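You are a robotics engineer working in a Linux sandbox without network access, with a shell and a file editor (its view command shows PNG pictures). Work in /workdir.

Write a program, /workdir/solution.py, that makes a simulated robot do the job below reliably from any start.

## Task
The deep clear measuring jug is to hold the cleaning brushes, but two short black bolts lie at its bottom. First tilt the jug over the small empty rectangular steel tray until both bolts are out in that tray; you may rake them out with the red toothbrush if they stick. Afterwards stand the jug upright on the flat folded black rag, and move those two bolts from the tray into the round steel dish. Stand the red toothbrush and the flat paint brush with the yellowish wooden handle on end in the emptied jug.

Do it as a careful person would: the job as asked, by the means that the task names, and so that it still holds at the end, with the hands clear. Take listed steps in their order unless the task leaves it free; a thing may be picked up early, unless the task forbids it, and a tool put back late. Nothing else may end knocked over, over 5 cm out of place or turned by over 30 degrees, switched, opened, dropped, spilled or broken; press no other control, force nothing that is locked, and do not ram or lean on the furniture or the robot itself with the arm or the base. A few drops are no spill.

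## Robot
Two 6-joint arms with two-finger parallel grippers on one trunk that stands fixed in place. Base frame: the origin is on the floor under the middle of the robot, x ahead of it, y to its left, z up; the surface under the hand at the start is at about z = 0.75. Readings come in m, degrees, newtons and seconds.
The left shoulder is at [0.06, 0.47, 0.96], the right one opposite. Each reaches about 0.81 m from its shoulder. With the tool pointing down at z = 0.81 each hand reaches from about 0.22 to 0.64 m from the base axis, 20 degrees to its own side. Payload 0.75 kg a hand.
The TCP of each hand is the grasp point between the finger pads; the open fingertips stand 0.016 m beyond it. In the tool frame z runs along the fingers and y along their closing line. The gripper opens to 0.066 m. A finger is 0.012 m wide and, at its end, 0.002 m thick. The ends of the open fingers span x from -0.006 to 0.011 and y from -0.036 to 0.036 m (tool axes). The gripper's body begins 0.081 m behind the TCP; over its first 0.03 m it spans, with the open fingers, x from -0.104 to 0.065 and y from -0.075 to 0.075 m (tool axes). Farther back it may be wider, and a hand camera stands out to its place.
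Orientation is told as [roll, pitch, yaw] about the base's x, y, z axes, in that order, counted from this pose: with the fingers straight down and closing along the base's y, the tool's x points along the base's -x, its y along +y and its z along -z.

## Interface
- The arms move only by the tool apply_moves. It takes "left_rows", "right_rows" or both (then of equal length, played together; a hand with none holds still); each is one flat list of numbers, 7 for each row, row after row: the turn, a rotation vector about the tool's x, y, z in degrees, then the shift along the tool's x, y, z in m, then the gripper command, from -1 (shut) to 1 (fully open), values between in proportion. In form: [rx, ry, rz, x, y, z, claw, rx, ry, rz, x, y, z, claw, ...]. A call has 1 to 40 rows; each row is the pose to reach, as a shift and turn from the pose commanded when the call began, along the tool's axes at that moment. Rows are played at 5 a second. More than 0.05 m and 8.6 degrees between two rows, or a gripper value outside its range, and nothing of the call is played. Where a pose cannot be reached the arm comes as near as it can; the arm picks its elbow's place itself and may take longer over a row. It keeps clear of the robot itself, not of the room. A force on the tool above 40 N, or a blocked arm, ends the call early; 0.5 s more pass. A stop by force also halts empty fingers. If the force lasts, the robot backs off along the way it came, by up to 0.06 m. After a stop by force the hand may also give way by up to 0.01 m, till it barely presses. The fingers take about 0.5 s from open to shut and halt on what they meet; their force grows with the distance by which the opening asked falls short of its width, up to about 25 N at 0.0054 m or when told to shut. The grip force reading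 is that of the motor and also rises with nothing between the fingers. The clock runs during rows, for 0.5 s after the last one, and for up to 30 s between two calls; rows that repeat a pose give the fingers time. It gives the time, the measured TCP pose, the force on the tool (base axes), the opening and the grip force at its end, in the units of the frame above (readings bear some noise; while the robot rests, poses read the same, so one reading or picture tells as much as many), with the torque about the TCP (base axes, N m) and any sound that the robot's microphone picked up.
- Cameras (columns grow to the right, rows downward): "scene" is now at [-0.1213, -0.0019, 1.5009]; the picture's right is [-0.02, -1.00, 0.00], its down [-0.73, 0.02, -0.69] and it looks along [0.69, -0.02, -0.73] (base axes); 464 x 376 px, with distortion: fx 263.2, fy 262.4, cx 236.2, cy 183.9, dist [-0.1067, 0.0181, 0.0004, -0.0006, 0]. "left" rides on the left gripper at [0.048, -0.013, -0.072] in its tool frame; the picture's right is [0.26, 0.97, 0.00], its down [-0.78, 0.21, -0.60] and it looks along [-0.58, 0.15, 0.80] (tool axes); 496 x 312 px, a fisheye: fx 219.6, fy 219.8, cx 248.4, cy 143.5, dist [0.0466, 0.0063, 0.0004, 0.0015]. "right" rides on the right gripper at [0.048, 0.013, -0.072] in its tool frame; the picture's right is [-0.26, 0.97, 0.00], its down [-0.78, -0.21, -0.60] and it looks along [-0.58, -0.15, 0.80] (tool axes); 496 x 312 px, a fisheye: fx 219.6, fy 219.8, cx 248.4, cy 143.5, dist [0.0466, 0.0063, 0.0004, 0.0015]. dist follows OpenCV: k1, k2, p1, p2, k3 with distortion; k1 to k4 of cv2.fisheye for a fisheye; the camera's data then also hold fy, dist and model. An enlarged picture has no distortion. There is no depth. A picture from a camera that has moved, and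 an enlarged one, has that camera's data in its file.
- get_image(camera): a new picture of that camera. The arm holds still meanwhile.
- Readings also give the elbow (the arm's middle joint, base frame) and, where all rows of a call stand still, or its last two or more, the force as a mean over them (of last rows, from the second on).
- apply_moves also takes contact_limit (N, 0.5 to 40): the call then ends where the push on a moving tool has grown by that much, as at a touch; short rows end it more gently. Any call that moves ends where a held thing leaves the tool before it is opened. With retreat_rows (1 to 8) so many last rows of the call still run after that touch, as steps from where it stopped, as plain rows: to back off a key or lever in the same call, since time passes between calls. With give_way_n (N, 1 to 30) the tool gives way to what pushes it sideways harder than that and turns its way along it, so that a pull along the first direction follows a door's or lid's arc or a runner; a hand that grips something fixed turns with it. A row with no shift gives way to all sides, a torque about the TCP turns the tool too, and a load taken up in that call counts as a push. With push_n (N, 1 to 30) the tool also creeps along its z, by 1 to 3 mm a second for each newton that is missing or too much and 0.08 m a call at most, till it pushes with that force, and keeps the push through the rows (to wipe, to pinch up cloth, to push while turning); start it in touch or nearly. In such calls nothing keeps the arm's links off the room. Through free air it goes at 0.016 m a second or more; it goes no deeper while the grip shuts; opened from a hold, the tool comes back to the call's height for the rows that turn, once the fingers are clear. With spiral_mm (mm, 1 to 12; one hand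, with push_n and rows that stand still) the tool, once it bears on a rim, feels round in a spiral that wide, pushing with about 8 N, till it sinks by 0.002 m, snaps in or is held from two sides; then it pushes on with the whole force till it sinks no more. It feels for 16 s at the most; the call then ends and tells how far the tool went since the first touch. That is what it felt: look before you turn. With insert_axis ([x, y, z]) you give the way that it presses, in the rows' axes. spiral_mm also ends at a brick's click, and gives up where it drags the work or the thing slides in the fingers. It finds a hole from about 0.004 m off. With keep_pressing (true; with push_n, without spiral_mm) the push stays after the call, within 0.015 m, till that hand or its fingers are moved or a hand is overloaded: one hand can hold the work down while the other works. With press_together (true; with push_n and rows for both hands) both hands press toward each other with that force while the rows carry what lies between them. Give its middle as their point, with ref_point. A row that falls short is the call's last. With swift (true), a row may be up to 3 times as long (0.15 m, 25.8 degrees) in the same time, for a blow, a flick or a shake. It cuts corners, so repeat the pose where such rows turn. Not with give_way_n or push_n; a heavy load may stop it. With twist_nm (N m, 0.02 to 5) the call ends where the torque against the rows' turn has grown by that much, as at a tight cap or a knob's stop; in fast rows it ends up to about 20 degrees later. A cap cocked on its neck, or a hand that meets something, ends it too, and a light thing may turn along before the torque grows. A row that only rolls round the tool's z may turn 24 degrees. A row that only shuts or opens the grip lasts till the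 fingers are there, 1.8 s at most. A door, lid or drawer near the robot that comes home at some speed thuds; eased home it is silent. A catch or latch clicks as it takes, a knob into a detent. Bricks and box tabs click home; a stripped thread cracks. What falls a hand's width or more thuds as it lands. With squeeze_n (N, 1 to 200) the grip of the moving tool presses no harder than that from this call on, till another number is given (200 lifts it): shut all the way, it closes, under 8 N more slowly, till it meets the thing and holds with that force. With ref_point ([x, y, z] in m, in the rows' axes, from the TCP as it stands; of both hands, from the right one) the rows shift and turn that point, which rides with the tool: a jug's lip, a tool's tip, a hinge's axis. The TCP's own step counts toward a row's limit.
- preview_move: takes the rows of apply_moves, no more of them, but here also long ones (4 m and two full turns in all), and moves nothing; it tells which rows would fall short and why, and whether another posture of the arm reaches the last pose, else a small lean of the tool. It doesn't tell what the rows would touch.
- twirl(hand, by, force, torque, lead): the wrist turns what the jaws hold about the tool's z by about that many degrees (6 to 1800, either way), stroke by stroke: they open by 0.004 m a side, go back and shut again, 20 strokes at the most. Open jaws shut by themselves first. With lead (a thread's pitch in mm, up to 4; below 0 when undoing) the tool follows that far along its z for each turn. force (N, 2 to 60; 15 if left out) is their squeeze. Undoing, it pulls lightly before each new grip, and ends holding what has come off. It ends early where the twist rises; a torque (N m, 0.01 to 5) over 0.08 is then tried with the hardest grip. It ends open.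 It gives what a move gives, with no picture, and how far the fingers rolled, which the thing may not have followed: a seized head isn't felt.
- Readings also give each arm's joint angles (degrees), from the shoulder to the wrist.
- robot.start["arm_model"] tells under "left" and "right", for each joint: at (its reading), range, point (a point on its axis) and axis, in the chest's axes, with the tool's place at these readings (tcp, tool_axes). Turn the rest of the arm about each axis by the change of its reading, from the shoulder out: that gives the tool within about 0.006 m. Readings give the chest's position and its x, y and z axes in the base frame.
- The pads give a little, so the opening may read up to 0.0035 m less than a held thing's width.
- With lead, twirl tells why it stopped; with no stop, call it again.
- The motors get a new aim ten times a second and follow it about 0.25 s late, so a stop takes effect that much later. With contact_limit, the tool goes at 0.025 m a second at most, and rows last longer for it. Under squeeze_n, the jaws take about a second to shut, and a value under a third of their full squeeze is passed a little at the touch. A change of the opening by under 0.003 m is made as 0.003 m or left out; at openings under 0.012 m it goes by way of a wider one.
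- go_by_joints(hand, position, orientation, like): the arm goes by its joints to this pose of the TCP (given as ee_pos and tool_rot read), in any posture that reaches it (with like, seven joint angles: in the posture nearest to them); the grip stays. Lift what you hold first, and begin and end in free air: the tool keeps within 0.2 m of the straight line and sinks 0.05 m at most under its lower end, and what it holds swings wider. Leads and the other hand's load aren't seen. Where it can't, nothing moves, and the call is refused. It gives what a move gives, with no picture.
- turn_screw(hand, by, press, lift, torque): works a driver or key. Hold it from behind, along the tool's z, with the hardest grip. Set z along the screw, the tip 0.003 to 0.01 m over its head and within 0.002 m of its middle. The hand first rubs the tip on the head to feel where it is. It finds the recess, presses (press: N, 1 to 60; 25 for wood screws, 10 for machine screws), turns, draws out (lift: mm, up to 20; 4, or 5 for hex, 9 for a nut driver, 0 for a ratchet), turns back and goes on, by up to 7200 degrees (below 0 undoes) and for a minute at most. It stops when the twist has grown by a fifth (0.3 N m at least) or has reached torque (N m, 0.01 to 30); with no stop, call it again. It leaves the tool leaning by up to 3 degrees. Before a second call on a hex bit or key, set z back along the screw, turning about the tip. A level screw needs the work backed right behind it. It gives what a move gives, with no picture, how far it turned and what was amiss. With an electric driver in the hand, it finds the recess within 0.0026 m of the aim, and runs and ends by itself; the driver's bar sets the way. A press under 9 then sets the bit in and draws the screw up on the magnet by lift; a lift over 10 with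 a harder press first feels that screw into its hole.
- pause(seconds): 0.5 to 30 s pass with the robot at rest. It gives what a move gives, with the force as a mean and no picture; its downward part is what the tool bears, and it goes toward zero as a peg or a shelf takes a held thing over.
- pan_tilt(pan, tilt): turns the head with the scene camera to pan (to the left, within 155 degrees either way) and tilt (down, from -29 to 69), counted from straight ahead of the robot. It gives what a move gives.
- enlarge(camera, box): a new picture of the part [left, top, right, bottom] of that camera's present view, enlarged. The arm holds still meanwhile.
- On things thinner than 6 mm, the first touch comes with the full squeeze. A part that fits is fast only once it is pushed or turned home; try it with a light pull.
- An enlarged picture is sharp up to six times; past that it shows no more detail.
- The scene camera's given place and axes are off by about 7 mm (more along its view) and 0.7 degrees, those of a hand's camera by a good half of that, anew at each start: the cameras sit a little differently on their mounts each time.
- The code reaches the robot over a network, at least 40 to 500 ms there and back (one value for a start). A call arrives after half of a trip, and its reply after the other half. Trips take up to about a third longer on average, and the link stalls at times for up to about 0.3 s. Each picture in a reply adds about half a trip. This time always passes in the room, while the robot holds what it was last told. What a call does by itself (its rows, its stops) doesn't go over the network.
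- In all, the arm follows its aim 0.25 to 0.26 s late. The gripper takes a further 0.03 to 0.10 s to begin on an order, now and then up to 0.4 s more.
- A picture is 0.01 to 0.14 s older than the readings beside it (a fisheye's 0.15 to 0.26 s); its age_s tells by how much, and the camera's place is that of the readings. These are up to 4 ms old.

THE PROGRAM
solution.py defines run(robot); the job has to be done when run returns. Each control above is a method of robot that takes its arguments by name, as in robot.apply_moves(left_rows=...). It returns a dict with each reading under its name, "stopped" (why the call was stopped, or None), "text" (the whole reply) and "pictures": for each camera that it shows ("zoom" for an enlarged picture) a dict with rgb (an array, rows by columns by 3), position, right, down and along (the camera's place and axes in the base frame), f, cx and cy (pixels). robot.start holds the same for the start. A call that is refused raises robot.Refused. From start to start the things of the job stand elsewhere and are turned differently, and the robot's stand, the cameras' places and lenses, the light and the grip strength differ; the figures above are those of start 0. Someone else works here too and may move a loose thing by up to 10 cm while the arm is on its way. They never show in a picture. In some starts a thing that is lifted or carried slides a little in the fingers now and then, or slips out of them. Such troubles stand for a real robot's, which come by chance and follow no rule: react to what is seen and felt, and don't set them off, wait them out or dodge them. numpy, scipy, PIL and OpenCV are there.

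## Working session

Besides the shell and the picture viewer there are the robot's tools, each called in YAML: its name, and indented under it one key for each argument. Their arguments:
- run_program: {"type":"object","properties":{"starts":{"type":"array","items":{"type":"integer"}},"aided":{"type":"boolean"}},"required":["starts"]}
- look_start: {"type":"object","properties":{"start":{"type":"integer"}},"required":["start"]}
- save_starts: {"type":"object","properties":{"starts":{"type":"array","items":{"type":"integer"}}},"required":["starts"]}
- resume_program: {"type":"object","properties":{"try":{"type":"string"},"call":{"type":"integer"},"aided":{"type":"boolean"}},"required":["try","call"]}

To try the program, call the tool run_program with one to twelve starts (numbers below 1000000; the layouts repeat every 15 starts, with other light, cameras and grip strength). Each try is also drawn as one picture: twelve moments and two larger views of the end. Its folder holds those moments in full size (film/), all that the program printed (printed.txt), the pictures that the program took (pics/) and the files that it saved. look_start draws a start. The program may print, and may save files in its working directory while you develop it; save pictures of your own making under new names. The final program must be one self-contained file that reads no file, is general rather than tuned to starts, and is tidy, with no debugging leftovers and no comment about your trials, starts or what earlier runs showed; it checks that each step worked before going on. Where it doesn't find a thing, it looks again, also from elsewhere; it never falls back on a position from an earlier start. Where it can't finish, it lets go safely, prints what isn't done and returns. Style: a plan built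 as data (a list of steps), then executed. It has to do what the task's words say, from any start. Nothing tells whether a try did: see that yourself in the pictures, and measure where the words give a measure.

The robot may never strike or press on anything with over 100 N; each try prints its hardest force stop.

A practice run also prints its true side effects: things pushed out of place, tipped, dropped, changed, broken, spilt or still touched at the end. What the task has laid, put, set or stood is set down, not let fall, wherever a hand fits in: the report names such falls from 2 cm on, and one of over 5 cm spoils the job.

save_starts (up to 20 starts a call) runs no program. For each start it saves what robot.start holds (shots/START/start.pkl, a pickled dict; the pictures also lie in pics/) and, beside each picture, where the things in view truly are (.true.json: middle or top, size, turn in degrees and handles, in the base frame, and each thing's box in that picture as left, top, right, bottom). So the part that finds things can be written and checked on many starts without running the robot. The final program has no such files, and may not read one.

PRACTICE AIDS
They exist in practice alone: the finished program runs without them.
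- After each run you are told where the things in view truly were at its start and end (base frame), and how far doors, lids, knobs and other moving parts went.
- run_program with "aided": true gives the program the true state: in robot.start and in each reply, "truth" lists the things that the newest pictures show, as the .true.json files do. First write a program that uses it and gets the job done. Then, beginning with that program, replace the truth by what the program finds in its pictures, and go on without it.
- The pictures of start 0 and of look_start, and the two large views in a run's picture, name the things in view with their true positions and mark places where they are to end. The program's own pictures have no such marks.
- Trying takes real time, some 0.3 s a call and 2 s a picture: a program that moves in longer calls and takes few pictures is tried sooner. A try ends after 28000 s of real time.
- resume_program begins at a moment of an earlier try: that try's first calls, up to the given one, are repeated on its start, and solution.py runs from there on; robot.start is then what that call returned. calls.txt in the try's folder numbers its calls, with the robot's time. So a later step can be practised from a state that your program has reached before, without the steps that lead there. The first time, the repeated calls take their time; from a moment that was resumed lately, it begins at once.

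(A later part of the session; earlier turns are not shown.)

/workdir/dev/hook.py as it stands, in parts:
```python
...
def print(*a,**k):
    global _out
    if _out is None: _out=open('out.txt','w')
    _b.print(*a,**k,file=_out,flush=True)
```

```bash
cd /workdir && ls && ls src dev runs && cat build.sh && cat src/00_head.py src/10_geometry.py src/20_views.py
```

```text
__pycache__
build.sh
dev
mont.py
pics
runs
shots
solution.py
src
start0
v
dev:
ba.py
core0.py
e1.py
e2.py
e3.py
e4.py
e5.py
hook.py
reg.py
sol.py
t1.py
t2.py
t3.py
t4.py
t5.py
viz.py

runs:
002_start0
003_start6
004_start0
005_start0
006_start0
006_start1
006_start4
007_start0
008_start10
008_start11
008_start13
008_start2
008_start3
008_start5
008_start6
008_start7
008_start8

src:
00_head.py
10_geometry.py
20_views.py
30_arm.py
40_calibration.py
50_rig.py
#!/bin/bash
# build.sh            -> final file;  build.sh extra.py ... -> with development hooks
cd /workdir
if [ $# -eq 0 ]; then cat src/*.py > solution.py; else cat src/*.py dev/hook.py "$@" > solution.py; fi
cat src/*.py > dev/sol.py
python3 -m py_compile solution.py
"""Empty a measuring jug of two bolts, put the bolts in a dish and stand two brushes in the jug.

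The program first calibrates its arms and cameras against each other on the grain of the bench.
It then finds each thing by its outline and colours, and works through a list of steps, each of
which is checked in new pictures before the next one begins.
"""
import itertools
import math
from collections import namedtuple

import cv2
import numpy as np
from scipy.optimize import least_squares
from scipy.spatial.transform import Rotation

TABLE = 0.75                                # height of the bench
BENCH = (0.15, 0.88, -0.62, 0.62)           # x and y range in which things are sought
HANDS = ("right", "left")


# ---------------------------------------------------------------- geometry

UP = np.array([0.0, 0.0, 1.0])


class Trouble(Exception):
    """A step could not be done as planned."""


def unit(v):
    v = np.asarray(v, float)
    return v / (np.linalg.norm(v, axis=-1, keepdims=True) + 1e-12)


def wrap(angle):
    return (angle + 180.0) % 360.0 - 180.0


def turn(vector):
    """Rotation matrix of a rotation vector in degrees."""
    return cv2.Rodrigues(np.radians(np.asarray(vector, float)))[0]


def turn_vector(matrix):
    return Rotation.from_matrix(matrix).as_rotvec(degrees=True)


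def about_y(angle):
    c, s = math.cos(math.radians(angle)), math.sin(math.radians(angle))
    return np.array([[c, 0.0, s], [0.0, 1.0, 0.0], [-s, 0.0, c]])


def about_z(angle):
    c, s = math.cos(math.radians(angle)), math.sin(math.radians(angle))
    return np.array([[c, -s, 0.0], [s, c, 0.0], [0.0, 0.0, 1.0]])


def heading(angle):
    return about_z(angle)[:, 0]


def bearing(v):
    return math.degrees(math.atan2(v[1], v[0]))


def span(a, b):
    """Distance between two points as seen from above."""
    return math.hypot(a[0] - b[0], a[1] - b[1])


def at_height(point, z):
    return np.array([point[0], point[1], z])


def aim(azimuth, lean=0.0, roll=0.0):
    """Tool axes: fingers down, leaned toward the azimuth, then rolled about themselves."""
    return about_z(azimuth) @ about_y(180.0 - lean) @ about_z(roll)


class Pose:
    """A place p with axes R."""

    def __init__(self, p, R):
        self.p, self.R = np.array(p, float), np.array(R, float)

    def __matmul__(self, other):
        return Pose(self.p + self.R @ other.p, self.R @ other.R)

    def __call__(self, points):
        return np.asarray(points, float) @ self.R.T + self.p

    def inverse(self):
        return Pose(-self.R.T @ self.p, self.R.T)

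    def shifted(self, by):
        return Pose(self.p + by, self.R)

    def toward(self, other, share):
        swing = turn_vector(other.R @ self.R.T)
        return Pose(self.p + share * (other.p - self.p), turn(share * swing) @ self.R)

    def gap(self, other):
        """Distance in m and angle in degrees to another pose."""
        cosine = (np.trace(other.R @ self.R.T) - 1) / 2
        return np.linalg.norm(other.p - self.p), math.degrees(math.acos(min(1.0, max(-1.0, cosine))))

    @property
    def yaw(self):
        return bearing(self.R[:, 0])

    @property
    def tilt(self):
        return math.degrees(math.acos(min(1.0, max(-1.0, self.R[2, 2]))))


def lying(x, y, yaw, z=TABLE):
    return Pose([x, y, z], about_z(yaw))


# ---------------------------------------------------------------- pictures

class Grid:
    """A level raster: rows run along x, columns along y."""

    def __init__(self, bounds, step):
        self.step = step
        self.xs = np.arange(bounds[0], bounds[1], step)
        self.ys = np.arange(bounds[2], bounds[3], step)
        self.shape = (len(self.xs), len(self.ys))

    @classmethod
    def around(cls, centre, radius, step):
        return cls((centre[0] - radius, centre[0] + radius, centre[1] - radius, centre[1] + radius), step)

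    def points(self, z):
        x, y = np.meshgrid(self.xs, self.ys, indexing="ij")
        return np.stack([x, y, np.full_like(x, z)], -1)

    def place(self, row, column):
        return np.stack([self.xs[0] + row * self.step, self.ys[0] + column * self.step], -1)


class View:
    """A picture with the pose of its camera; `free` marks the pixels that show the room."""

    def __init__(self, picture, pose=None):
        self.picture = picture
        self.rgb = np.ascontiguousarray(picture["rgb"])
        axes = np.array([picture[k] for k in ("right", "down", "along")], float).T
        self.pose = pose or Pose(picture["position"], Rotation.from_matrix(axes).as_matrix())
        self.focal = np.array([picture["f"], picture.get("fy", picture["f"])], float)
        self.centre = np.array([picture["cx"], picture["cy"]], float)
        self.lens = picture.get("model")
        self.free = np.zeros(self.rgb.shape[:2], np.uint8)
        self.free[2:-2, 2:-2] = 1
        if self.lens == "fisheye":
            v, u = np.indices(self.free.shape)
            self.free[np.hypot(u - self.centre[0], v - self.centre[1]) > 0.48 * self.free.shape[1]] = 0

    @property
    def log_grey(self):
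        return np.log(self.rgb.mean(2, dtype=np.float32) + 8)

    def project(self, points):
        x, y, z = np.moveaxis((np.asarray(points, float) - self.pose.p) @ self.pose.R, -1, 0)
        if self.lens == "fisheye":
            r = np.hypot(x, y) + 1e-12
            t = np.arctan2(r, z)
            gain = t * np.polyval([*self.picture["dist"][::-1], 1.0], t * t) / r
            u, v = gain * x, gain * y
        else:
            u, v = x / np.maximum(z, 1e-3), y / np.maximum(z, 1e-3)
            if self.lens:
                k1, k2, p1, p2, k3 = self.picture["dist"]
                r2 = u * u + v * v
                gain = np.polyval([k3, k2, k1, 1.0], r2)
                u, v = (u * gain + 2 * p1 * u * v + p2 * (r2 + 2 * u * u),
                        v * gain + 2 * p2 * u * v + p1 * (r2 + 2 * v * v))
        return np.stack([u, v], -1) * self.focal + self.centre

    def shows(self, points):
        return pick_pixels(self.free, self.project(points), cv2.INTER_NEAREST) > 0

    def flatten(self, image, grid, z):
        """The image as seen from above on the level z, and where that is known."""
        pixels = self.project(grid.points(z))
        return pick_pixels(image, pixels), pick_pixels(self.free, pixels, cv2.INTER_NEAREST)

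    def box(self, points):
        """The part of this picture that holds the points, or None if they lie outside it."""
        pixels = self.project(points).reshape(-1, 2)
        size = np.array(self.free.shape[::-1])
        low, high = np.clip(pixels.min(0), 0, size - 1), np.clip(pixels.max(0), 0, size - 1)
        return [int(v) for v in (*low, *np.ceil(high))] if (high - low).min() > 8 else None


def pick_pixels(image, pixels, how=cv2.INTER_LINEAR):
    """Values of an image at an array of pixel positions; zero outside it."""
    shape = pixels.shape[:-1]
    flat = np.clip(pixels, -1e4, 1e4).astype(np.float32).reshape(-1, shape[-1] if shape else 1, 2)
    return cv2.remap(image, flat, None, how).reshape(shape + image.shape[2:])


def blur(image, sigma):
    return cv2.GaussianBlur(image, (0, 0), sigma)


def blur_within(image, mask, sigma):
    return blur(image * mask, sigma) / (blur(mask, sigma) + 1e-6)


def disc(radius):
    return cv2.getStructuringElement(cv2.MORPH_ELLIPSE, (2 * radius + 1, 2 * radius + 1))


def meet_level(origin, rays, z=TABLE):
    return origin + rays * ((z - origin[2]) / rays[..., 2])[..., None]
```

```bash
cd /workdir && cat src/30_arm.py src/50_rig.py dev/hook.py dev/e5.py
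```

```text
# ---------------------------------------------------------------- arms

JOINTS = [0, 1, 3, 4, 5, 6]                 # the readings that belong to real joints
FULL_OPENING = 0.066


class Linkage:
    """Kinematics of one arm: a waist, two links in a plane and a ball wrist."""

    def __init__(self, model, chest):
        point = np.array(model["point"], float)
        self.sense = float(np.sign(model["axis"][0][2]))
        self.shoulder = np.array(chest) + point[1]
        upper = point[3] - point[1]
        self.upper = np.linalg.norm(upper)
        self.fore = np.linalg.norm(point[5] - point[3])
        self.hand = np.linalg.norm(np.array(model["tcp"]) - point[5])
        outward = upper @ heading(self.sense * model["at"][0])
        self.kink = math.degrees(math.atan2(outward, upper[2])) - model["at"][1]
        self.low, self.high = np.array(model["range"], float)[JOINTS].T

    def joints_at(self, q):
        """Elbow, wrist and the pose of the tool."""
        plane = about_z(self.sense * q[0])
        elbow = self.shoulder + self.upper * (plane @ about_y(q[1] + self.kink))[:, 2]
        fore = plane @ about_y(q[1] + q[2])
        wrist = elbow + self.fore * fore[:, 2]
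        R = fore @ about_z(self.sense * q[3]) @ about_y(q[4]) @ about_z(self.sense * q[5])
        return elbow, wrist, Pose(wrist + self.hand * R[:, 2], R)

    def forward(self, q):
        return self.joints_at(q)[2]

    def place_wrist(self, wrist):
        """The first three joints, or None beyond a nearly stretched arm."""
        way = wrist - self.shoulder
        cosine = (way @ way - self.upper ** 2 - self.fore ** 2) / (2 * self.upper * self.fore)
        if abs(cosine) > 0.975:
            return None
        bend = math.acos(cosine)
        lift = (math.atan2(math.hypot(way[0], way[1]), way[2])
                - math.atan2(self.fore * math.sin(bend), self.upper + self.fore * cosine))
        return np.array([self.sense * bearing(way), math.degrees(lift) - self.kink,
                         math.degrees(bend) + self.kink])

    def inverse(self, pose):
        """Joint angles with the wrist bent downward, or None."""
        q = self.place_wrist(pose.p - self.hand * pose.R[:, 2])
        if q is None:
            return None
        M = (about_z(self.sense * q[0]) @ about_y(q[1] + q[2])).T @ pose.R
        return np.array([*q, self.sense * bearing(M[:, 2]), math.degrees(math.acos(np.clip(M[2, 2], -1, 1))),
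                         self.sense * bearing([-M[2, 0], M[2, 1]])])


class Arm:
    """Moves one arm in calibrated coordinates and keeps track of what it was told."""

    def __init__(self, rig, name):
        self.rig, self.name = rig, name
        self.links = Linkage(rig.reading["arm_model"][name], rig.reading["chest position"])
        self.errors = np.zeros(15)          # joint zeros, base place, camera place, camera turn
        self.told = self.read_pose
        self.claw = 1.0

    @property
    def read_pose(self):
        reading = self.rig.reading
        R = Rotation.from_euler("xyz", reading[self.name + "_tool_rot"], degrees=True).as_matrix()
        return Pose(reading[self.name + "_ee_pos"], R @ aim(0))

    @property
    def angles(self):
        return np.array(self.rig.reading[self.name + "_joint angles"], float)[JOINTS]

    @property
    def opening(self):
        return self.rig.reading[self.name + "_gripper_width"]

    @property
    def pose(self):
        return self.corrected(self.angles, self.read_pose, self.errors)

    def corrected(self, angles, read, errors):
        """Where the tool really is at these readings."""
        change = self.links.forward(angles + errors[:6]) @ self.links.forward(angles).inverse()
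        return (change @ read).shifted(errors[6:9] * 1e-3)

    def camera_pose(self, angles, read, given, errors):
        """Where the hand camera really is, from the pose given with its picture."""
        mount = read.inverse() @ given
        mount = Pose(mount.p + errors[9:12] * 1e-3, turn(errors[12:15]) @ mount.R)
        return self.corrected(angles, read, errors) @ mount

    def solve(self, pose):
        """Joint readings at which the tool really has this pose, or None."""
        q = self.links.inverse(pose.shifted(-self.errors[6:9] * 1e-3))
        return None if q is None else q - self.errors[:6]

    def slack(self, pose):
        """Degrees left to the nearest joint limit or to a straight wrist; below zero if out of reach."""
        q = self.solve(pose)
        if q is None:
            return -90.0
        return min((q - self.links.low).min(), (self.links.high - q).min(), q[4] - 10.0)

    def can_follow(self, poses, margin=4.0):
        """Whether the poses can be reached one after another without a jump of the wrist."""
        if any(self.slack(pose) < margin for pose in poses):
            return False
        return len(poses) < 2 or np.abs(np.diff([self.solve(p) for p in poses], axis=0)).max() < 60

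    def order_for(self, pose):
        q = self.solve(pose)
        if q is None:
            raise Trouble(f"the {self.name} hand cannot reach {pose.p.round(2)}")
        return self.links.forward(q)

    def play(self, orders, **options):
        """Sends poses as rows. Raises Trouble if the robot stops on the way."""
        for first in range(0, len(orders), 40):
            part = orders[first:first + 40]
            back = self.told.inverse()
            rows = [[*turn_vector((back @ o).R), *(back @ o).p, self.claw] for o in part]
            reply = self.rig.call("apply_moves", **{self.name + "_rows": np.ravel(rows).tolist()}, **options)
            self.told = part[-1]
            if reply["stopped"] or self.told.gap(self.read_pose)[0] > 0.04:
                self.told = self.read_pose
                raise Trouble(f"the {self.name} arm was stopped: {reply['stopped']}")

    def run_through(self, orders, speed, spin):
        """Plays a chain of poses at so many m and degrees a row, with a soft start and end."""
        chain = [self.told, *orders]
        gaps = np.array([a.gap(b) for a, b in zip(chain, chain[1:])])
        marks = np.r_[0.0, np.cumsum(np.maximum(gaps[:, 0] / speed, gaps[:, 1] / spin) + 1e-6)]
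        count = int(marks[-1] + 2) if marks[-1] > 1 else 1
        steps = np.minimum(1.0, 0.5 * np.minimum(np.arange(count) + 1, count - np.arange(count)))
        rows = []
        for mark in np.cumsum(steps) * marks[-1] / steps.sum():
            k = min(np.searchsorted(marks, mark), len(chain) - 1)
            rows.append(chain[k - 1].toward(chain[k], (mark - marks[k - 1]) / (marks[k] - marks[k - 1])))
        self.play(rows + rows[-1:])

    def follow(self, poses, speed=0.03, spin=7.0):
        self.run_through([self.order_for(pose) for pose in poses], speed, spin)

    def nudge(self, target, speed=0.01):
        """Adds what the tool still lacks to the order, so that the joints' lag is kept."""
        now = self.pose
        self.run_through([Pose(self.told.p + target.p - now.p, target.R @ now.R.T @ self.told.R)], speed, 5.0)

    def settle(self, target, within=0.0015, tries=4):
        """Nudges the tool until it rests at the target."""
        for _ in range(tries):
            distance, angle = self.pose.gap(target)
            if distance < within and angle < 1.2:
                break
            self.nudge(target)

    def travel(self, target, floor, outline, speed=0.04):
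        """Goes to a pose by turning each wrist joint the short way, the outline staying over the floor."""
        links = self.links
        start, end = self.angles, self.solve(target)
        if end is None:
            raise Trouble(f"the {self.name} hand cannot reach {target.p.round(2)}")
        (_, first, a), (_, last, b) = links.joints_at(start), links.joints_at(end)
        orders = []
        for share in np.linspace(0, 1, 25):
            wrist, q = first + share * (last - first), start + share * (end - start)
            for _ in range(3):
                lowest = links.forward(q)(outline)[:, 2].min()
                placed = links.place_wrist(wrist + UP * max(0.0, floor - lowest))
                if placed is not None:
                    q[:3] = placed
                    wrist = links.joints_at(q)[1] if lowest < floor else wrist
            orders.append(links.forward(q))
        self.run_through(orders + [b], speed, 8.0)

    def set_opening(self, width):
        self.claw = float(np.clip(2 * width / FULL_OPENING - 1, -1, 1))
        self.play([self.told] * 3)


# ---------------------------------------------------------------- the robot as a whole

CRUISE = TABLE + 0.20                       # an empty hand travels above this height


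class Rig:
    """Both arms and the three cameras, in one calibrated frame."""

    def __init__(self, robot):
        self.robot = robot
        self.reading = dict(robot.start)
        self.arms = {name: Arm(self, name) for name in HANDS}
        self.head_error = np.zeros(6)
        self.wide = {name: View(robot.start["pictures"][name]) for name in ("scene", *HANDS)}
        self.mounts = {name: self.arms[name].read_pose.inverse() @ self.wide[name].pose for name in HANDS}

    def call(self, control, **arguments):
        try:
            reply = getattr(self.robot, control)(**arguments)
        except self.robot.Refused as refusal:
            raise Trouble(f"{control} was refused: {refusal}") from refusal
        self.reading.update(reply)
        return reply

    def picture(self, camera, box=None):
        if box is None:
            return self.call("get_image", camera=camera)["pictures"][camera]
        return self.call("enlarge", camera=camera, box=box)["pictures"]["zoom"]

    def eye(self, camera, given=None):
        """The calibrated pose of a camera."""
        if camera == "scene":
            return adjusted(given or self.wide[camera].pose, self.head_error)
        arm = self.arms[camera]
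        return arm.camera_pose(arm.angles, arm.read_pose, arm.read_pose @ self.mounts[camera], arm.errors)

    def look(self, camera, points=None):
        """A calibrated view: the whole picture, or an enlargement that holds the points."""
        box = None
        if points is not None:
            box = View(self.wide[camera].picture, self.eye(camera)).box(points)
        return View(self.picture(camera, box), self.eye(camera))

    def park(self, name):
        """Takes an empty hand to its own side, out of the head camera's way."""
        arm = self.arms[name]
        rest = Pose(arm.links.shoulder + [0.2, -0.16 * arm.links.sense, 0.14], aim(-35 * arm.links.sense))
        if arm.pose.gap(rest)[0] > 0.03:
            arm.travel(rest, CRUISE, hand_outline(arm.opening))

    def survey(self):
        """Enlarged head views that together cover the bench."""
        x0, x1, y0, y1 = BENCH
        xs, ys = (x0, 0.5, x1), np.linspace(y0, y1, 4)
        return [self.look("scene", [[x, y, TABLE] for x in xs[i:i + 2] for y in ys[j:j + 2]])
                for i in range(2) for j in range(3)]

    def calibration_shots(self, name, stations):
        arm, shots = self.arms[name], []
        sense = arm.links.sense
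        for x, y, z, azimuth, lean in stations:
            arm.travel(Pose([x, y * sense, z], aim(azimuth * sense, lean)), CRUISE - 0.01, hand_outline(arm.opening))
            self.call("pause", seconds=0.5)
            shots.append(Shot(arm, arm.angles, arm.read_pose, View(self.picture(name))))
        self.park(name)
        return shots

    def calibrate(self):
        """Measures the errors of arms and cameras. Returns the survey in the calibrated frame."""
        self.call("pan_tilt", pan=0.0, tilt=55.0)
        for name in HANDS:
            self.park(name)
        self.wide["scene"] = View(self.picture("scene"))
        views, shots = self.survey(), []
        for stations in CALIBRATION_STATIONS:
            for name in HANDS:
                shots += self.calibration_shots(name, stations)
            shifts = {name: find_camera_shift([s for s in shots if s.arm.name == name], arm.opening)
                      for name, arm in self.arms.items()}
            head_error, errors, support = calibrate(views, shots, shifts)
            if all(sum(n >= 30 for n, s in zip(support, shots) if s.arm.name == name) >= 3 for name in HANDS):
                self.head_error = head_error
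                for name, arm in self.arms.items():
                    arm.errors = errors[name]
                return [View(view.picture, self.eye("scene")) for view in views]
        raise Trouble("the hand cameras do not recognise the bench")


# x, y, z, azimuth and lean of the right hand; mirrored for the left. The second set is a reserve.
CALIBRATION_STATIONS = (
    ((0.52, -0.30, 0.97, 30, 5), (0.42, -0.20, 0.97, 100, 10), (0.30, -0.05, 0.97, 20, 0),
     (0.36, -0.12, 0.98, 170, -15), (0.33, -0.22, 0.97, 60, -20)),
    ((0.45, -0.10, 0.98, 40, 0), (0.55, -0.40, 0.98, 70, 0), (0.30, -0.15, 0.97, 0, 0),
     (0.40, -0.25, 0.98, 130, 0)))


def hand_outline(opening):
    return np.array([[x, y, z] for x in (-0.104, 0.065) for y in (-0.075, 0.075) for z in (-0.081, -0.15)]
                    + [[0.0, side * opening / 2, 0.016] for side in (-1, 1)])




# ---- development only
import pickle as _pk, time as _time
_LOG=[]
np.set_printoptions(suppress=True,linewidth=200,precision=3)
_call=Rig.call
def _logged(self,control,**a):
    r=_call(self,control,**a); _logged.n+=1
    if control in('apply_moves','go_by_joints'):
        for h in HANDS:
            if h+'_rows' in a or a.get('hand')==h:
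                arm=self.arms[h]; P=arm.pose
                print(f"  #{_logged.n} t={r['clock']} {h[0]} n={len(a.get(h+'_rows',[]))//7} p={P.p.round(4)} z={P.R[:,2].round(2)} q={arm.angles.round()} w={r[h+'_gripper_width']} gf={r[h+'_finger_force']} F={r[h+'_ft_force']}",
                      *[l for l in r['text'].split('\n') if not l.startswith(('left_','right_','chest','head','clock','left joints','right joints'))])
    if r.get('pictures'):
        cam=a['camera']; pic=next(iter(r['pictures'].values())); e=self.eye(cam)
        _LOG.append(dict(n=_logged.n,cam=cam,pic=pic,eye=(e.p,e.R),truth=r.get('truth'),tag=_logged.tag,
                         read={k:v for k,v in self.reading.items() if k not in('pictures','truth','text')},
                         errors={h:x.errors.copy() for h,x in self.arms.items()},head=self.head_error.copy()))
    return r
_logged.n=0; _logged.tag=''
Rig.call=_logged
_calibrate=calibrate
def calibrate(views,shots,shifts):
    t=_time.process_time(); out=_calibrate(views,shots,shifts)
    print('shifts',shifts,'\nhead',out[0].round(2),'\nright',out[1]['right'].round(2),'\nleft',out[1]['left'].round(2),'\nsupport',out[2],'cpu',round(_time.process_time()-t,1))
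    return out
def _save(): _pk.dump(_LOG,open('log.pkl','wb'))
import builtins as _b
_out=None
def print(*a,**k):
    global _out
    if _out is None: _out=open('out.txt','w')
    _b.print(*a,**k,file=_out,flush=True)
def run(robot):
    rig=Rig(robot)
    try:
        rig.calibrate()
        _logged.tag='after'
        rig.look('scene')
    finally: _save()
```

```bash
cd /workdir && cat src/40_calibration.py; cat mont.py dev/viz.py
```

```text
# ---------------------------------------------------------------- calibration

Shot = namedtuple("Shot", "arm angles read view")
SCENE_SPREAD = np.array([6, 6, 7, 0.5, 0.5, 0.5])
ARM_SPREAD = np.array([0.5, 0.5, 0.5, 2.5, 2.5, 3.0, 4, 4, 4, 4, 4, 4, 0.3, 0.3, 0.3])
GRAIN_GRID = Grid(BENCH, 0.0015)


def fingertip_edges(opening):
    """Points on the outline of both fingertips, and the outline's direction, in tool axes."""
    points, directions = [], []
    for side in (-1, 1):
        near, far = np.array([[0.0094, side * opening / 2, 0.016], [-0.0011, side * opening / 2, 0.016]])
        for start, way, shares in ((near, [0.15, side * 0.6, -1], np.linspace(0.003, 0.02, 8)),
                                   (near, far - near, np.linspace(0.2, 0.8, 8)),
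                                   (far, [-0.18, 0, -1], np.linspace(0.003, 0.025, 8))):
            points += [start + share * np.array(way) for share in shares]
            directions += [unit(way)] * len(shares)
    return np.array(points), np.array(directions)


def image_normals(view, points, directions):
    pixels = view.project(points)
    along = unit(view.project(points + 1e-4 * directions) - pixels)
    return pixels, np.stack([-along[..., 1], along[..., 0]], -1)


def find_camera_shift(shots, opening):
    """How far the hand camera sits off its given place, in mm, judged by the fingertips in its view."""
    grey = blur(np.percentile([s.view.log_grey for s in shots], 80, axis=0).astype(np.float32), 0.7)
    view = View(shots[0].view.picture, shots[0].read.inverse() @ shots[0].view.pose)
    points, directions = fingertip_edges(opening)

    def steps(shifts, offsets):
        pixels, normals = image_normals(view, points - 1e-3 * shifts[:, None], directions)
        there = pixels[:, :, None] + offsets[:, None] * normals[:, :, None]
        ahead, behind = (pick_pixels(grey, (there + s * normals[:, :, None]).reshape(len(shifts), -1, 2))
                         for s in (1.0, -1.0))
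        return pixels, normals, np.abs(ahead - behind).reshape(there.shape[:3])

    trials = np.array(list(itertools.product(np.arange(-14, 14.1), np.arange(-14, 14.1), np.arange(-15, 16, 1.5))))
    shift = trials[np.minimum(steps(trials, np.zeros(1))[2], 0.4).sum((1, 2)).argmax()]
    offsets = np.arange(-3, 3.01, 0.1)
    for _ in range(2):
        pixels, normals, strength = (a[0] for a in steps(shift[None], offsets))
        edge = pixels + offsets[strength.argmax(1), None] * normals
        shift = least_squares(lambda s: ((view.project(points - 1e-3 * s) - edge) * normals).sum(1),
                              shift, loss="soft_l1", f_scale=0.5).x
    return shift


def bench_grain(view):
    """The fine mottle of the bare bench as seen from above, with strong edges left out."""
    grid = GRAIN_GRID
    grey, known = view.flatten(view.log_grey, grid, TABLE)
    way = grid.points(TABLE) - view.pose.p
    known &= (way ** 2).sum(2) / (view.pose.p[2] - TABLE) < 0.0045 * view.focal[0]
    known &= grey > np.log(45.0)
    mask = known.astype(np.float32)
    rough = np.abs(blur_within(grey, mask, 1.2) - blur_within(grey, mask, 4)) > 0.06
    edges = cv2.morphologyEx(rough.astype(np.uint8) & known, cv2.MORPH_OPEN, np.ones((2, 2), np.uint8))
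    mask *= 1 - cv2.dilate(edges, disc(3))
    grain = blur_within(grey, mask, 1.2) - blur_within(grey, mask, 4)
    return grain / np.sqrt(blur_within(grain * grain, mask, 4) + 0.004 ** 2) * mask, mask


def grain_map(views):
    total, weight = 0.0, 1e-6
    for view in views:
        grain, mask = bench_grain(view)
        total, weight = total + grain * mask, weight + mask
    return (total / weight).astype(np.float32)


def match_grain(bench, view, reach):
    """Pairs of a ray of the view, in camera axes, and the point of the bench map that it shows."""
    half = 14
    grain, mask = bench_grain(view)
    cover = cv2.blur(mask, (2 * half + 1, 2 * half + 1))
    edge, pairs = half + reach, []
    for i, j in itertools.product(*(range(edge, n - edge, 11) for n in grain.shape)):
        if cover[i, j] < 0.7:
            continue
        fit = cv2.matchTemplate(bench[i - edge:i + edge + 1, j - edge:j + edge + 1],
                                grain[i - half:i + half + 1, j - half:j + half + 1], cv2.TM_CCOEFF_NORMED)
        _, best, _, (b, a) = cv2.minMaxLoc(fit)
        if best > 0.45 and 0 < a < 2 * reach and 0 < b < 2 * reach:
            da = (fit[a + 1, b] - fit[a - 1, b]) / (4 * best - 2 * (fit[a + 1, b] + fit[a - 1, b]) + 1e-9)
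            db = (fit[a, b + 1] - fit[a, b - 1]) / (4 * best - 2 * (fit[a, b + 1] + fit[a, b - 1]) + 1e-9)
            pairs.append([i, j, i + a + da - reach, j + b + db - reach])
    pairs = np.array(pairs).reshape(-1, 4)
    seen, mapped = (np.c_[GRAIN_GRID.place(*pairs[:, k:k + 2].T), np.full(len(pairs), TABLE)] for k in (0, 2))
    return (seen - view.pose.p) @ view.pose.R, mapped


def adjusted(pose, change):
    """A pose shifted by three mm values and turned by three degree values."""
    return Pose(pose.p + change[:3] * 1e-3, turn(change[3:6]) @ pose.R)


def agreeing_pairs(pose, rays, mapped):
    """Keeps the largest set of pairs that one small correction of the camera pose explains."""
    def misses(change):
        camera = adjusted(pose, change)
        return (meet_level(camera.p, rays @ camera.R.T) - mapped)[:, :2] * 1e3

    if len(rays) < 15:
        return rays[:0], mapped[:0]
    spread = np.array([15, 15, 15, 3, 3, 4.0])
    first = misses(np.zeros(6))
    slope = np.stack([(misses(0.01 * axis) - first) / 0.01 for axis in np.eye(6)], -1)
    chance, guesses = np.random.default_rng(0), []
    for _ in range(600):
        three = chance.choice(len(rays), 3, replace=False)
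        guesses.append(np.linalg.lstsq(np.r_[slope[three].reshape(6, 6), np.diag(1 / spread)],
                                       np.r_[-first[three].ravel(), np.zeros(6)], rcond=None)[0])
    change = max(guesses, key=lambda g: np.exp(-((first + slope @ g) ** 2).sum(1) / 10).sum())
    for limit in (6.0, 3.5, 2.5):
        good = np.linalg.norm(misses(change), axis=1) < limit
        change = least_squares(lambda c: np.r_[misses(c)[good].ravel(), c / spread], change).x
    good &= good.sum() >= 15
    return rays[good], mapped[good]


def calibrate(scene_views, shots, camera_shifts):
    """Errors of the head camera and of each arm that make all pictures of the bench agree.

    Returns them with the number of pairs in each shot that they explain.
    """
    bench, eye = grain_map(scene_views), scene_views[0].pose
    blocks = {name: slice(6 + 15 * k, 21 + 15 * k) for k, name in enumerate(HANDS)}
    spread, expected = np.r_[SCENE_SPREAD, ARM_SPREAD, ARM_SPREAD], np.zeros(36)
    for name, shift in camera_shifts.items():
        expected[blocks[name]][9:12], spread[blocks[name]][9:12] = shift, 0.7

    def camera(shot, x):
        return shot.arm.camera_pose(shot.angles, shot.read, shot.view.pose, x[blocks[shot.arm.name]])

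    def on_map(shot, x):
        return eye @ adjusted(eye, x[:6]).inverse() @ camera(shot, x)

    def misses(shot, rays, mapped, x):
        hand, head = camera(shot, x), adjusted(eye, x[:6])
        there = meet_level(head.p, (mapped - eye.p) @ eye.R @ head.R.T)
        return (meet_level(hand.p, rays @ hand.R.T) - there)[:, :2] * 1e3

    def cost(x, pairs, softness):
        parts = [(x - expected) / spread]
        for shot, (rays, mapped) in zip(shots, pairs):
            miss = misses(shot, rays, mapped, x)
            damped = miss / np.sqrt(1 + (miss ** 2).sum(1, keepdims=True) / softness ** 2)
            parts.append(damped.ravel() * 4 / math.sqrt(len(rays) + 30))
        return np.concatenate(parts)

    x = expected.copy()
    for reach in (40, 10, 6):
        views = [View(shot.view.picture, on_map(shot, x)) for shot in shots]
        pairs = [agreeing_pairs(view.pose, *match_grain(bench, view, reach)) for view in views]
        for softness in (30.0, 6.0, 2.0) if reach > 10 else (2.0,):
            x = least_squares(cost, x, args=(pairs, softness), x_scale=spread, ftol=1e-5).x
    support = [int((np.linalg.norm(misses(shot, *pair, x), axis=1) < 3.0).sum()) for shot, pair in zip(shots, pairs)]
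    return x[:6], {name: x[block] for name, block in blocks.items()}, support


import sys,pickle,numpy as np,cv2
from PIL import Image
def mont(ims,cols,out,scale=1):
    h=max(i.shape[0] for i in ims);w=max(i.shape[1] for i in ims)
    rows=(len(ims)+cols-1)//cols
    M=np.zeros((rows*h,cols*w,3),np.uint8)
    for k,i in enumerate(ims):
        M[k//cols*h:k//cols*h+i.shape[0],k%cols*w:k%cols*w+i.shape[1]]=i
    if scale!=1: M=cv2.resize(M,None,fx=scale,fy=scale,interpolation=cv2.INTER_CUBIC if scale>1 else cv2.INTER_AREA)
    Image.fromarray(M).save(out)
if __name__=='__main__':
    mont([np.array(Image.open(f).convert('RGB')) for f in sys.argv[4:]],int(sys.argv[2]),sys.argv[1],float(sys.argv[3]))
import sys; sys.path.insert(0,'/workdir'); sys.path.insert(0,'/workdir/dev')
from core0 import *
from mont import mont
def plane(c,O,A,B,ra,rb,res,grid=0.01,gain=None):
    a=np.arange(ra[0],ra[1],res); b=np.arange(rb[1],rb[0],-res)
    P=np.array(O)+a[None,:,None]*np.array(A)+b[:,None,None]*np.array(B)
    uv=project(c,P.reshape(-1,3)).reshape(len(b),len(a),2).astype(np.float32)
    im=cv2.remap(c['rgb'],uv[...,0],uv[...,1],cv2.INTER_CUBIC)
    if gain:
        m=np.median(im[im.sum(2)>0]); im=np.clip((im.astype(float)-m)*gain+128,0,255).astype(np.uint8)
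    if grid:
        for x in np.arange(np.ceil(ra[0]/grid),ra[1]/grid):
            px=int(round((x*grid-ra[0])/res))
            if x%2==0: cv2.putText(im,str(int(round(x*grid*1000))),(px-8,10),0,0.35,(255,255,0))
            for y in np.arange(np.ceil(rb[0]/grid),rb[1]/grid):
                py=int(round((rb[1]-y*grid)/res)); cv2.circle(im,(px,py),1,(0,255,0) if x and y else (255,0,0),-1)
                if y%2==0: cv2.putText(im,str(int(round(y*grid*1000))),(0,py+4),0,0.35,(255,255,0))
    return im
```

View /workdir/start0/pics/000_scene.png

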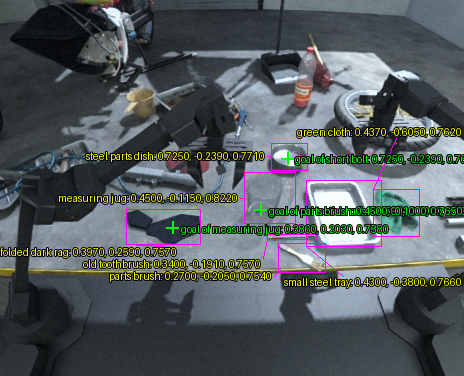

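```bash
cd /workdir && ls runs/008_start2 runs/008_start2/pics runs/005_start0 | head -80; python3 -c "
import pickle
L=pickle.load(open('runs/008_start2/log.pkl','rb'))
for e in L: print(e['n'],e['cam'],e['pic']['rgb'].shape,e['tag'])
import json
print(json.dumps(L[-1]['truth'],indent=0)[:3500])
"
```

```text
runs/005_start0:
calls.txt
film
film.png
log.pkl
pics
printed.txt
solution.py

runs/008_start2:
calls.txt
film
film.png
log.pkl
out.txt
pics
printed.txt
solution.py

runs/008_start2/pics:
000_left.json
000_left.png
000_right.json
000_right.png
000_scene.json
000_scene.png
005_scene.json
005_scene.png
006_zoom.json
006_zoom.png
007_zoom.json
007_zoom.png
008_zoom.json
008_zoom.png
009_zoom.json
009_zoom.png
010_zoom.json
010_zoom.png
011_zoom.json
011_zoom.png
015_right.json
015_right.png
018_right.json
018_right.png
022_right.json
022_right.png
026_right.json
026_right.png
030_right.json
030_right.png
035_left.json
035_left.png
039_left.json
039_left.png
043_left.json
043_left.png
047_left.json
047_left.png
051_left.json
051_left.png
053_scene.json
053_scene.png
4 scene (376, 464, 3) 
5 scene (380, 464, 3) 
6 scene (380, 464, 3) 
7 scene (380, 464, 3) 
8 scene (380, 464, 3) 
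9 scene (380, 464, 3) 
10 scene (380, 464, 3) 
13 right (312, 496, 3) 
16 right (312, 496, 3) 
19 right (312, 496, 3) 
22 right (312, 496, 3) 
25 right (312, 496, 3) 
29 left (312, 496, 3) 
32 left (312, 496, 3) 
35 left (312, 496, 3) 
38 left (312, 496, 3) 
41 left (312, 496, 3) 
43 scene (376, 464, 3) after
[
{
"name": "measuring jug",
"centre": [
0.45,
-0.115,
0.822
],
"size": [
0.173,
0.12,
0.145
],
"yaw": -90.0,
"tilt": 0,
"foot_top_z": [
0.75,
0.895
],
"handles": [
[
0.45,
-0.195,
0.83
]
]
},
{
"name": "small steel tray",
"centre": [
0.43,
-0.38,
0.766
],
"size": [
0.205,
0.281,
0.033
],
"yaw": -90.0,
"tilt": 0,
"foot_top_z": [
0.75,
0.783
]
},
{
"name": "folded dark rag",
"centre": [
0.362,
0.16,
0.757
],
"size": [
0.28,
0.128,
0.014
],
"yaw": 18.0,
"tilt": 0,
"foot_top_z": [
0.75,
0.764
]
},
{
"name": "short bolt",
"centre": [
0.45,
-0.092,
0.759
],
"size": [
0.023,
0.011,
0.012
],
"yaw": -90.0,
"tilt": 8,
"foot_top_z": [
0.751,
0.767
]
},
{
"name": "steel parts dish",
"centre": [
0.713,
-0.179,
0.771
],
"size": [
0.15,
0.146,
0.042
],
"yaw": -47.0,
"tilt": 0,
"foot_top_z": [
0.75,
0.792
]
},
{
"name": "short bolt",
"centre": [
0.45,
-0.132,
0.759
],
"size": [
0.023,
0.011,
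0.012
],
"yaw": -90.0,
"tilt": 8,
"foot_top_z": [
0.751,
0.767
]
},
{
"name": "old toothbrush",
"centre": [
0.34,
-0.191,
0.757
],
"size": [
0.163,
0.012,
0.015
],
"yaw": -90.0,
"tilt": 0,
"foot_top_z": [
0.75,
0.765
]
},
{
"name": "parts brush",
"centre": [
0.28,
-0.257,
0.754
],
"size": [
0.15,
0.028,
0.009
],
"yaw": -90.0,
"tilt": 1,
"foot_top_z": [
0.749,
0.76
]
},
{
"name": "green cloth",
"centre": [
0.437,
-0.605,
0.762
],
"corners": [
[
0.543,
-0.57,
0.758
],
[
0.398,
-0.525,
0.753
],
[
0.346,
-0.63,
0.751
],
[
0.48,
-0.67,
0.754
]
],
"top_z": 0.792,
"own_corners": [
[
0.346,
-0.63,
0.751
],
[
0.424,
-0.682,
0.751
],
[
0.491,
-0.572,
0.751
],
[
0.333,
-0.575,
0.751
]
],
"lies_open": 0.46
},
{
"name": "red screwdriver",
"centre": [
0.527,
0.63,
0.77
],
"size": [
0.11,
0.024,
0.024
],
"yaw": -32.0,
"tilt": 23,
"foot_top_z": [
0.749,
0.791
]
},
{
"name": "unwashed fork leg",
"centre": [
0.283,
-0.938,
0.772
],
"size": [
0.049,
0.088,
0.324
],
"yaw": -90.0,
"tilt": 89,
"foot_top_z": [
0.745,
0.799
]
},
{
"name": "ratchet handle",
"centre": [
0.579,
0.722,
0.804
],
"size": [
0.235,
0.036,
0.031
],
"yaw": -165.0,
"tilt": 13,
"foot_top_z": [
0.763,
0.844
]
},
{
"name": "club hammer",
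"centre": [
0.662,
0.707,
0.789
],
"size": [
0.24,
0.082,
0.036
],
"yaw": -163.0,
"tilt": 14,
"foot_top_z": [
0.756,
0.821
]
}
]
```

```bash
cd /workdir && python3 mont.py v/a.png 3 1 runs/008_start2/pics/0{08,07,06}_zoom.png runs/008_start2/pics/0{11,10,09}_zoom.png && python3 - <<'E'
import json,glob
for s in range(15):
    T=json.load(open(glob.glob(f'/workdir/shots/{s}/**/*scene*.true.json',recursive=True)[0]))
    if isinstance(T,dict): T=T.get('things',T)
    out=[]
    for t in T:
        if t['name'] in('measuring jug','small steel tray','folded dark rag','steel parts dish','old toothbrush','parts brush'):
            out.append(f"{t['name'].split()[-1][:5]} {t['centre'][0]:.3f} {t['centre'][1]:.3f} {t['yaw']:.0f}")
    print(s,' | '.join(sorted(out)))
E
```

```text
0 brush 0.270 -0.205 -125 | dish 0.725 -0.239 -97 | jug 0.450 -0.115 -90 | rag 0.397 0.259 -101 | tooth 0.340 -0.191 -90 | tray 0.430 -0.380 -90
1 brush 0.256 -0.165 -112 | dish 0.631 -0.041 134 | jug 0.450 -0.015 -90 | rag 0.349 0.315 -55 | tooth 0.283 0.012 150 | tray 0.430 -0.280 -90
2 brush 0.280 -0.257 -90 | dish 0.713 -0.179 -47 | jug 0.450 -0.115 -90 | rag 0.362 0.160 18 | tooth 0.340 -0.191 -90 | tray 0.430 -0.380 -90
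3 brush 0.239 -0.225 -89 | dish 0.711 -0.215 -90 | jug 0.450 -0.015 -90 | rag 0.349 0.338 -61 | tooth 0.281 -0.036 -125 | tray 0.430 -0.280 -90
4 brush 0.279 -0.106 -155 | dish 0.631 -0.071 11 | jug 0.450 -0.015 -90 | rag 0.360 0.291 -129 | tooth 0.291 0.008 141 | tray 0.430 -0.280 -90
5 brush 0.276 -0.117 176 | dish 0.642 -0.065 -93 | jug 0.450 -0.015 -90 | rag 0.343 0.282 167 | tooth 0.295 0.038 0 | tray 0.430 -0.280 -90
6 brush 0.276 -0.107 90 | dish 0.707 -0.151 -125 | jug 0.450 -0.015 -90 | rag 0.353 0.280 -33 | tooth 0.340 -0.092 -90 | tray 0.470 -0.266 177
7 brush 0.275 -0.100 -140 | dish 0.702 -0.147 81 | jug 0.450 -0.015 -90 | rag 0.383 0.216 6 | tooth 0.340 -0.078 -84 | tray 0.430 -0.280 -90
8 brush 0.248 -0.297 -89 | dish 0.712 -0.185 132 | jug 0.450 -0.115 -90 | rag 0.356 0.153 164 | tooth 0.289 -0.100 128 | tray 0.430 -0.380 -90
9 brush 0.257 -0.156 -93 | dish 0.723 -0.218 21 | jug 0.450 -0.065 -90 | rag 0.352 0.149 -24 | tooth 0.340 -0.142 -90 | tray 0.430 -0.330 -90
10 brush 0.280 -0.257 -90 | dish 0.744 -0.264 -90 | jug 0.450 -0.115 -90 | rag 0.336 0.141 -75 | tooth 0.292 -0.106 -146 | tray 0.430 -0.380 -90
11 brush 0.268 0.023 130 | dish 0.610 0.060 -92 | jug 0.450 0.085 -90 | rag 0.330 0.436 -80 | tooth 0.340 0.009 -90 | tray 0.430 -0.180 -90
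12 brush 0.280 -0.207 -90 | dish 0.620 -0.090 -169 | jug 0.450 -0.065 -90 | rag 0.361 0.134 179 | tooth 0.295 -0.047 132 | tray 0.430 -0.330 -90
13 brush 0.280 -0.257 -90 | dish 0.715 -0.173 -26 | jug 0.450 -0.115 -90 | rag 0.399 0.237 -109 | tooth 0.292 -0.109 166 | tray 0.430 -0.380 -90
14 brush 0.287 -0.087 -83 | dish 0.629 -0.037 3 | jug 0.450 -0.015 -90 | rag 0.445 0.230 -87 | tooth 0.340 -0.091 -90 | tray 0.430 -0.280 -90
```

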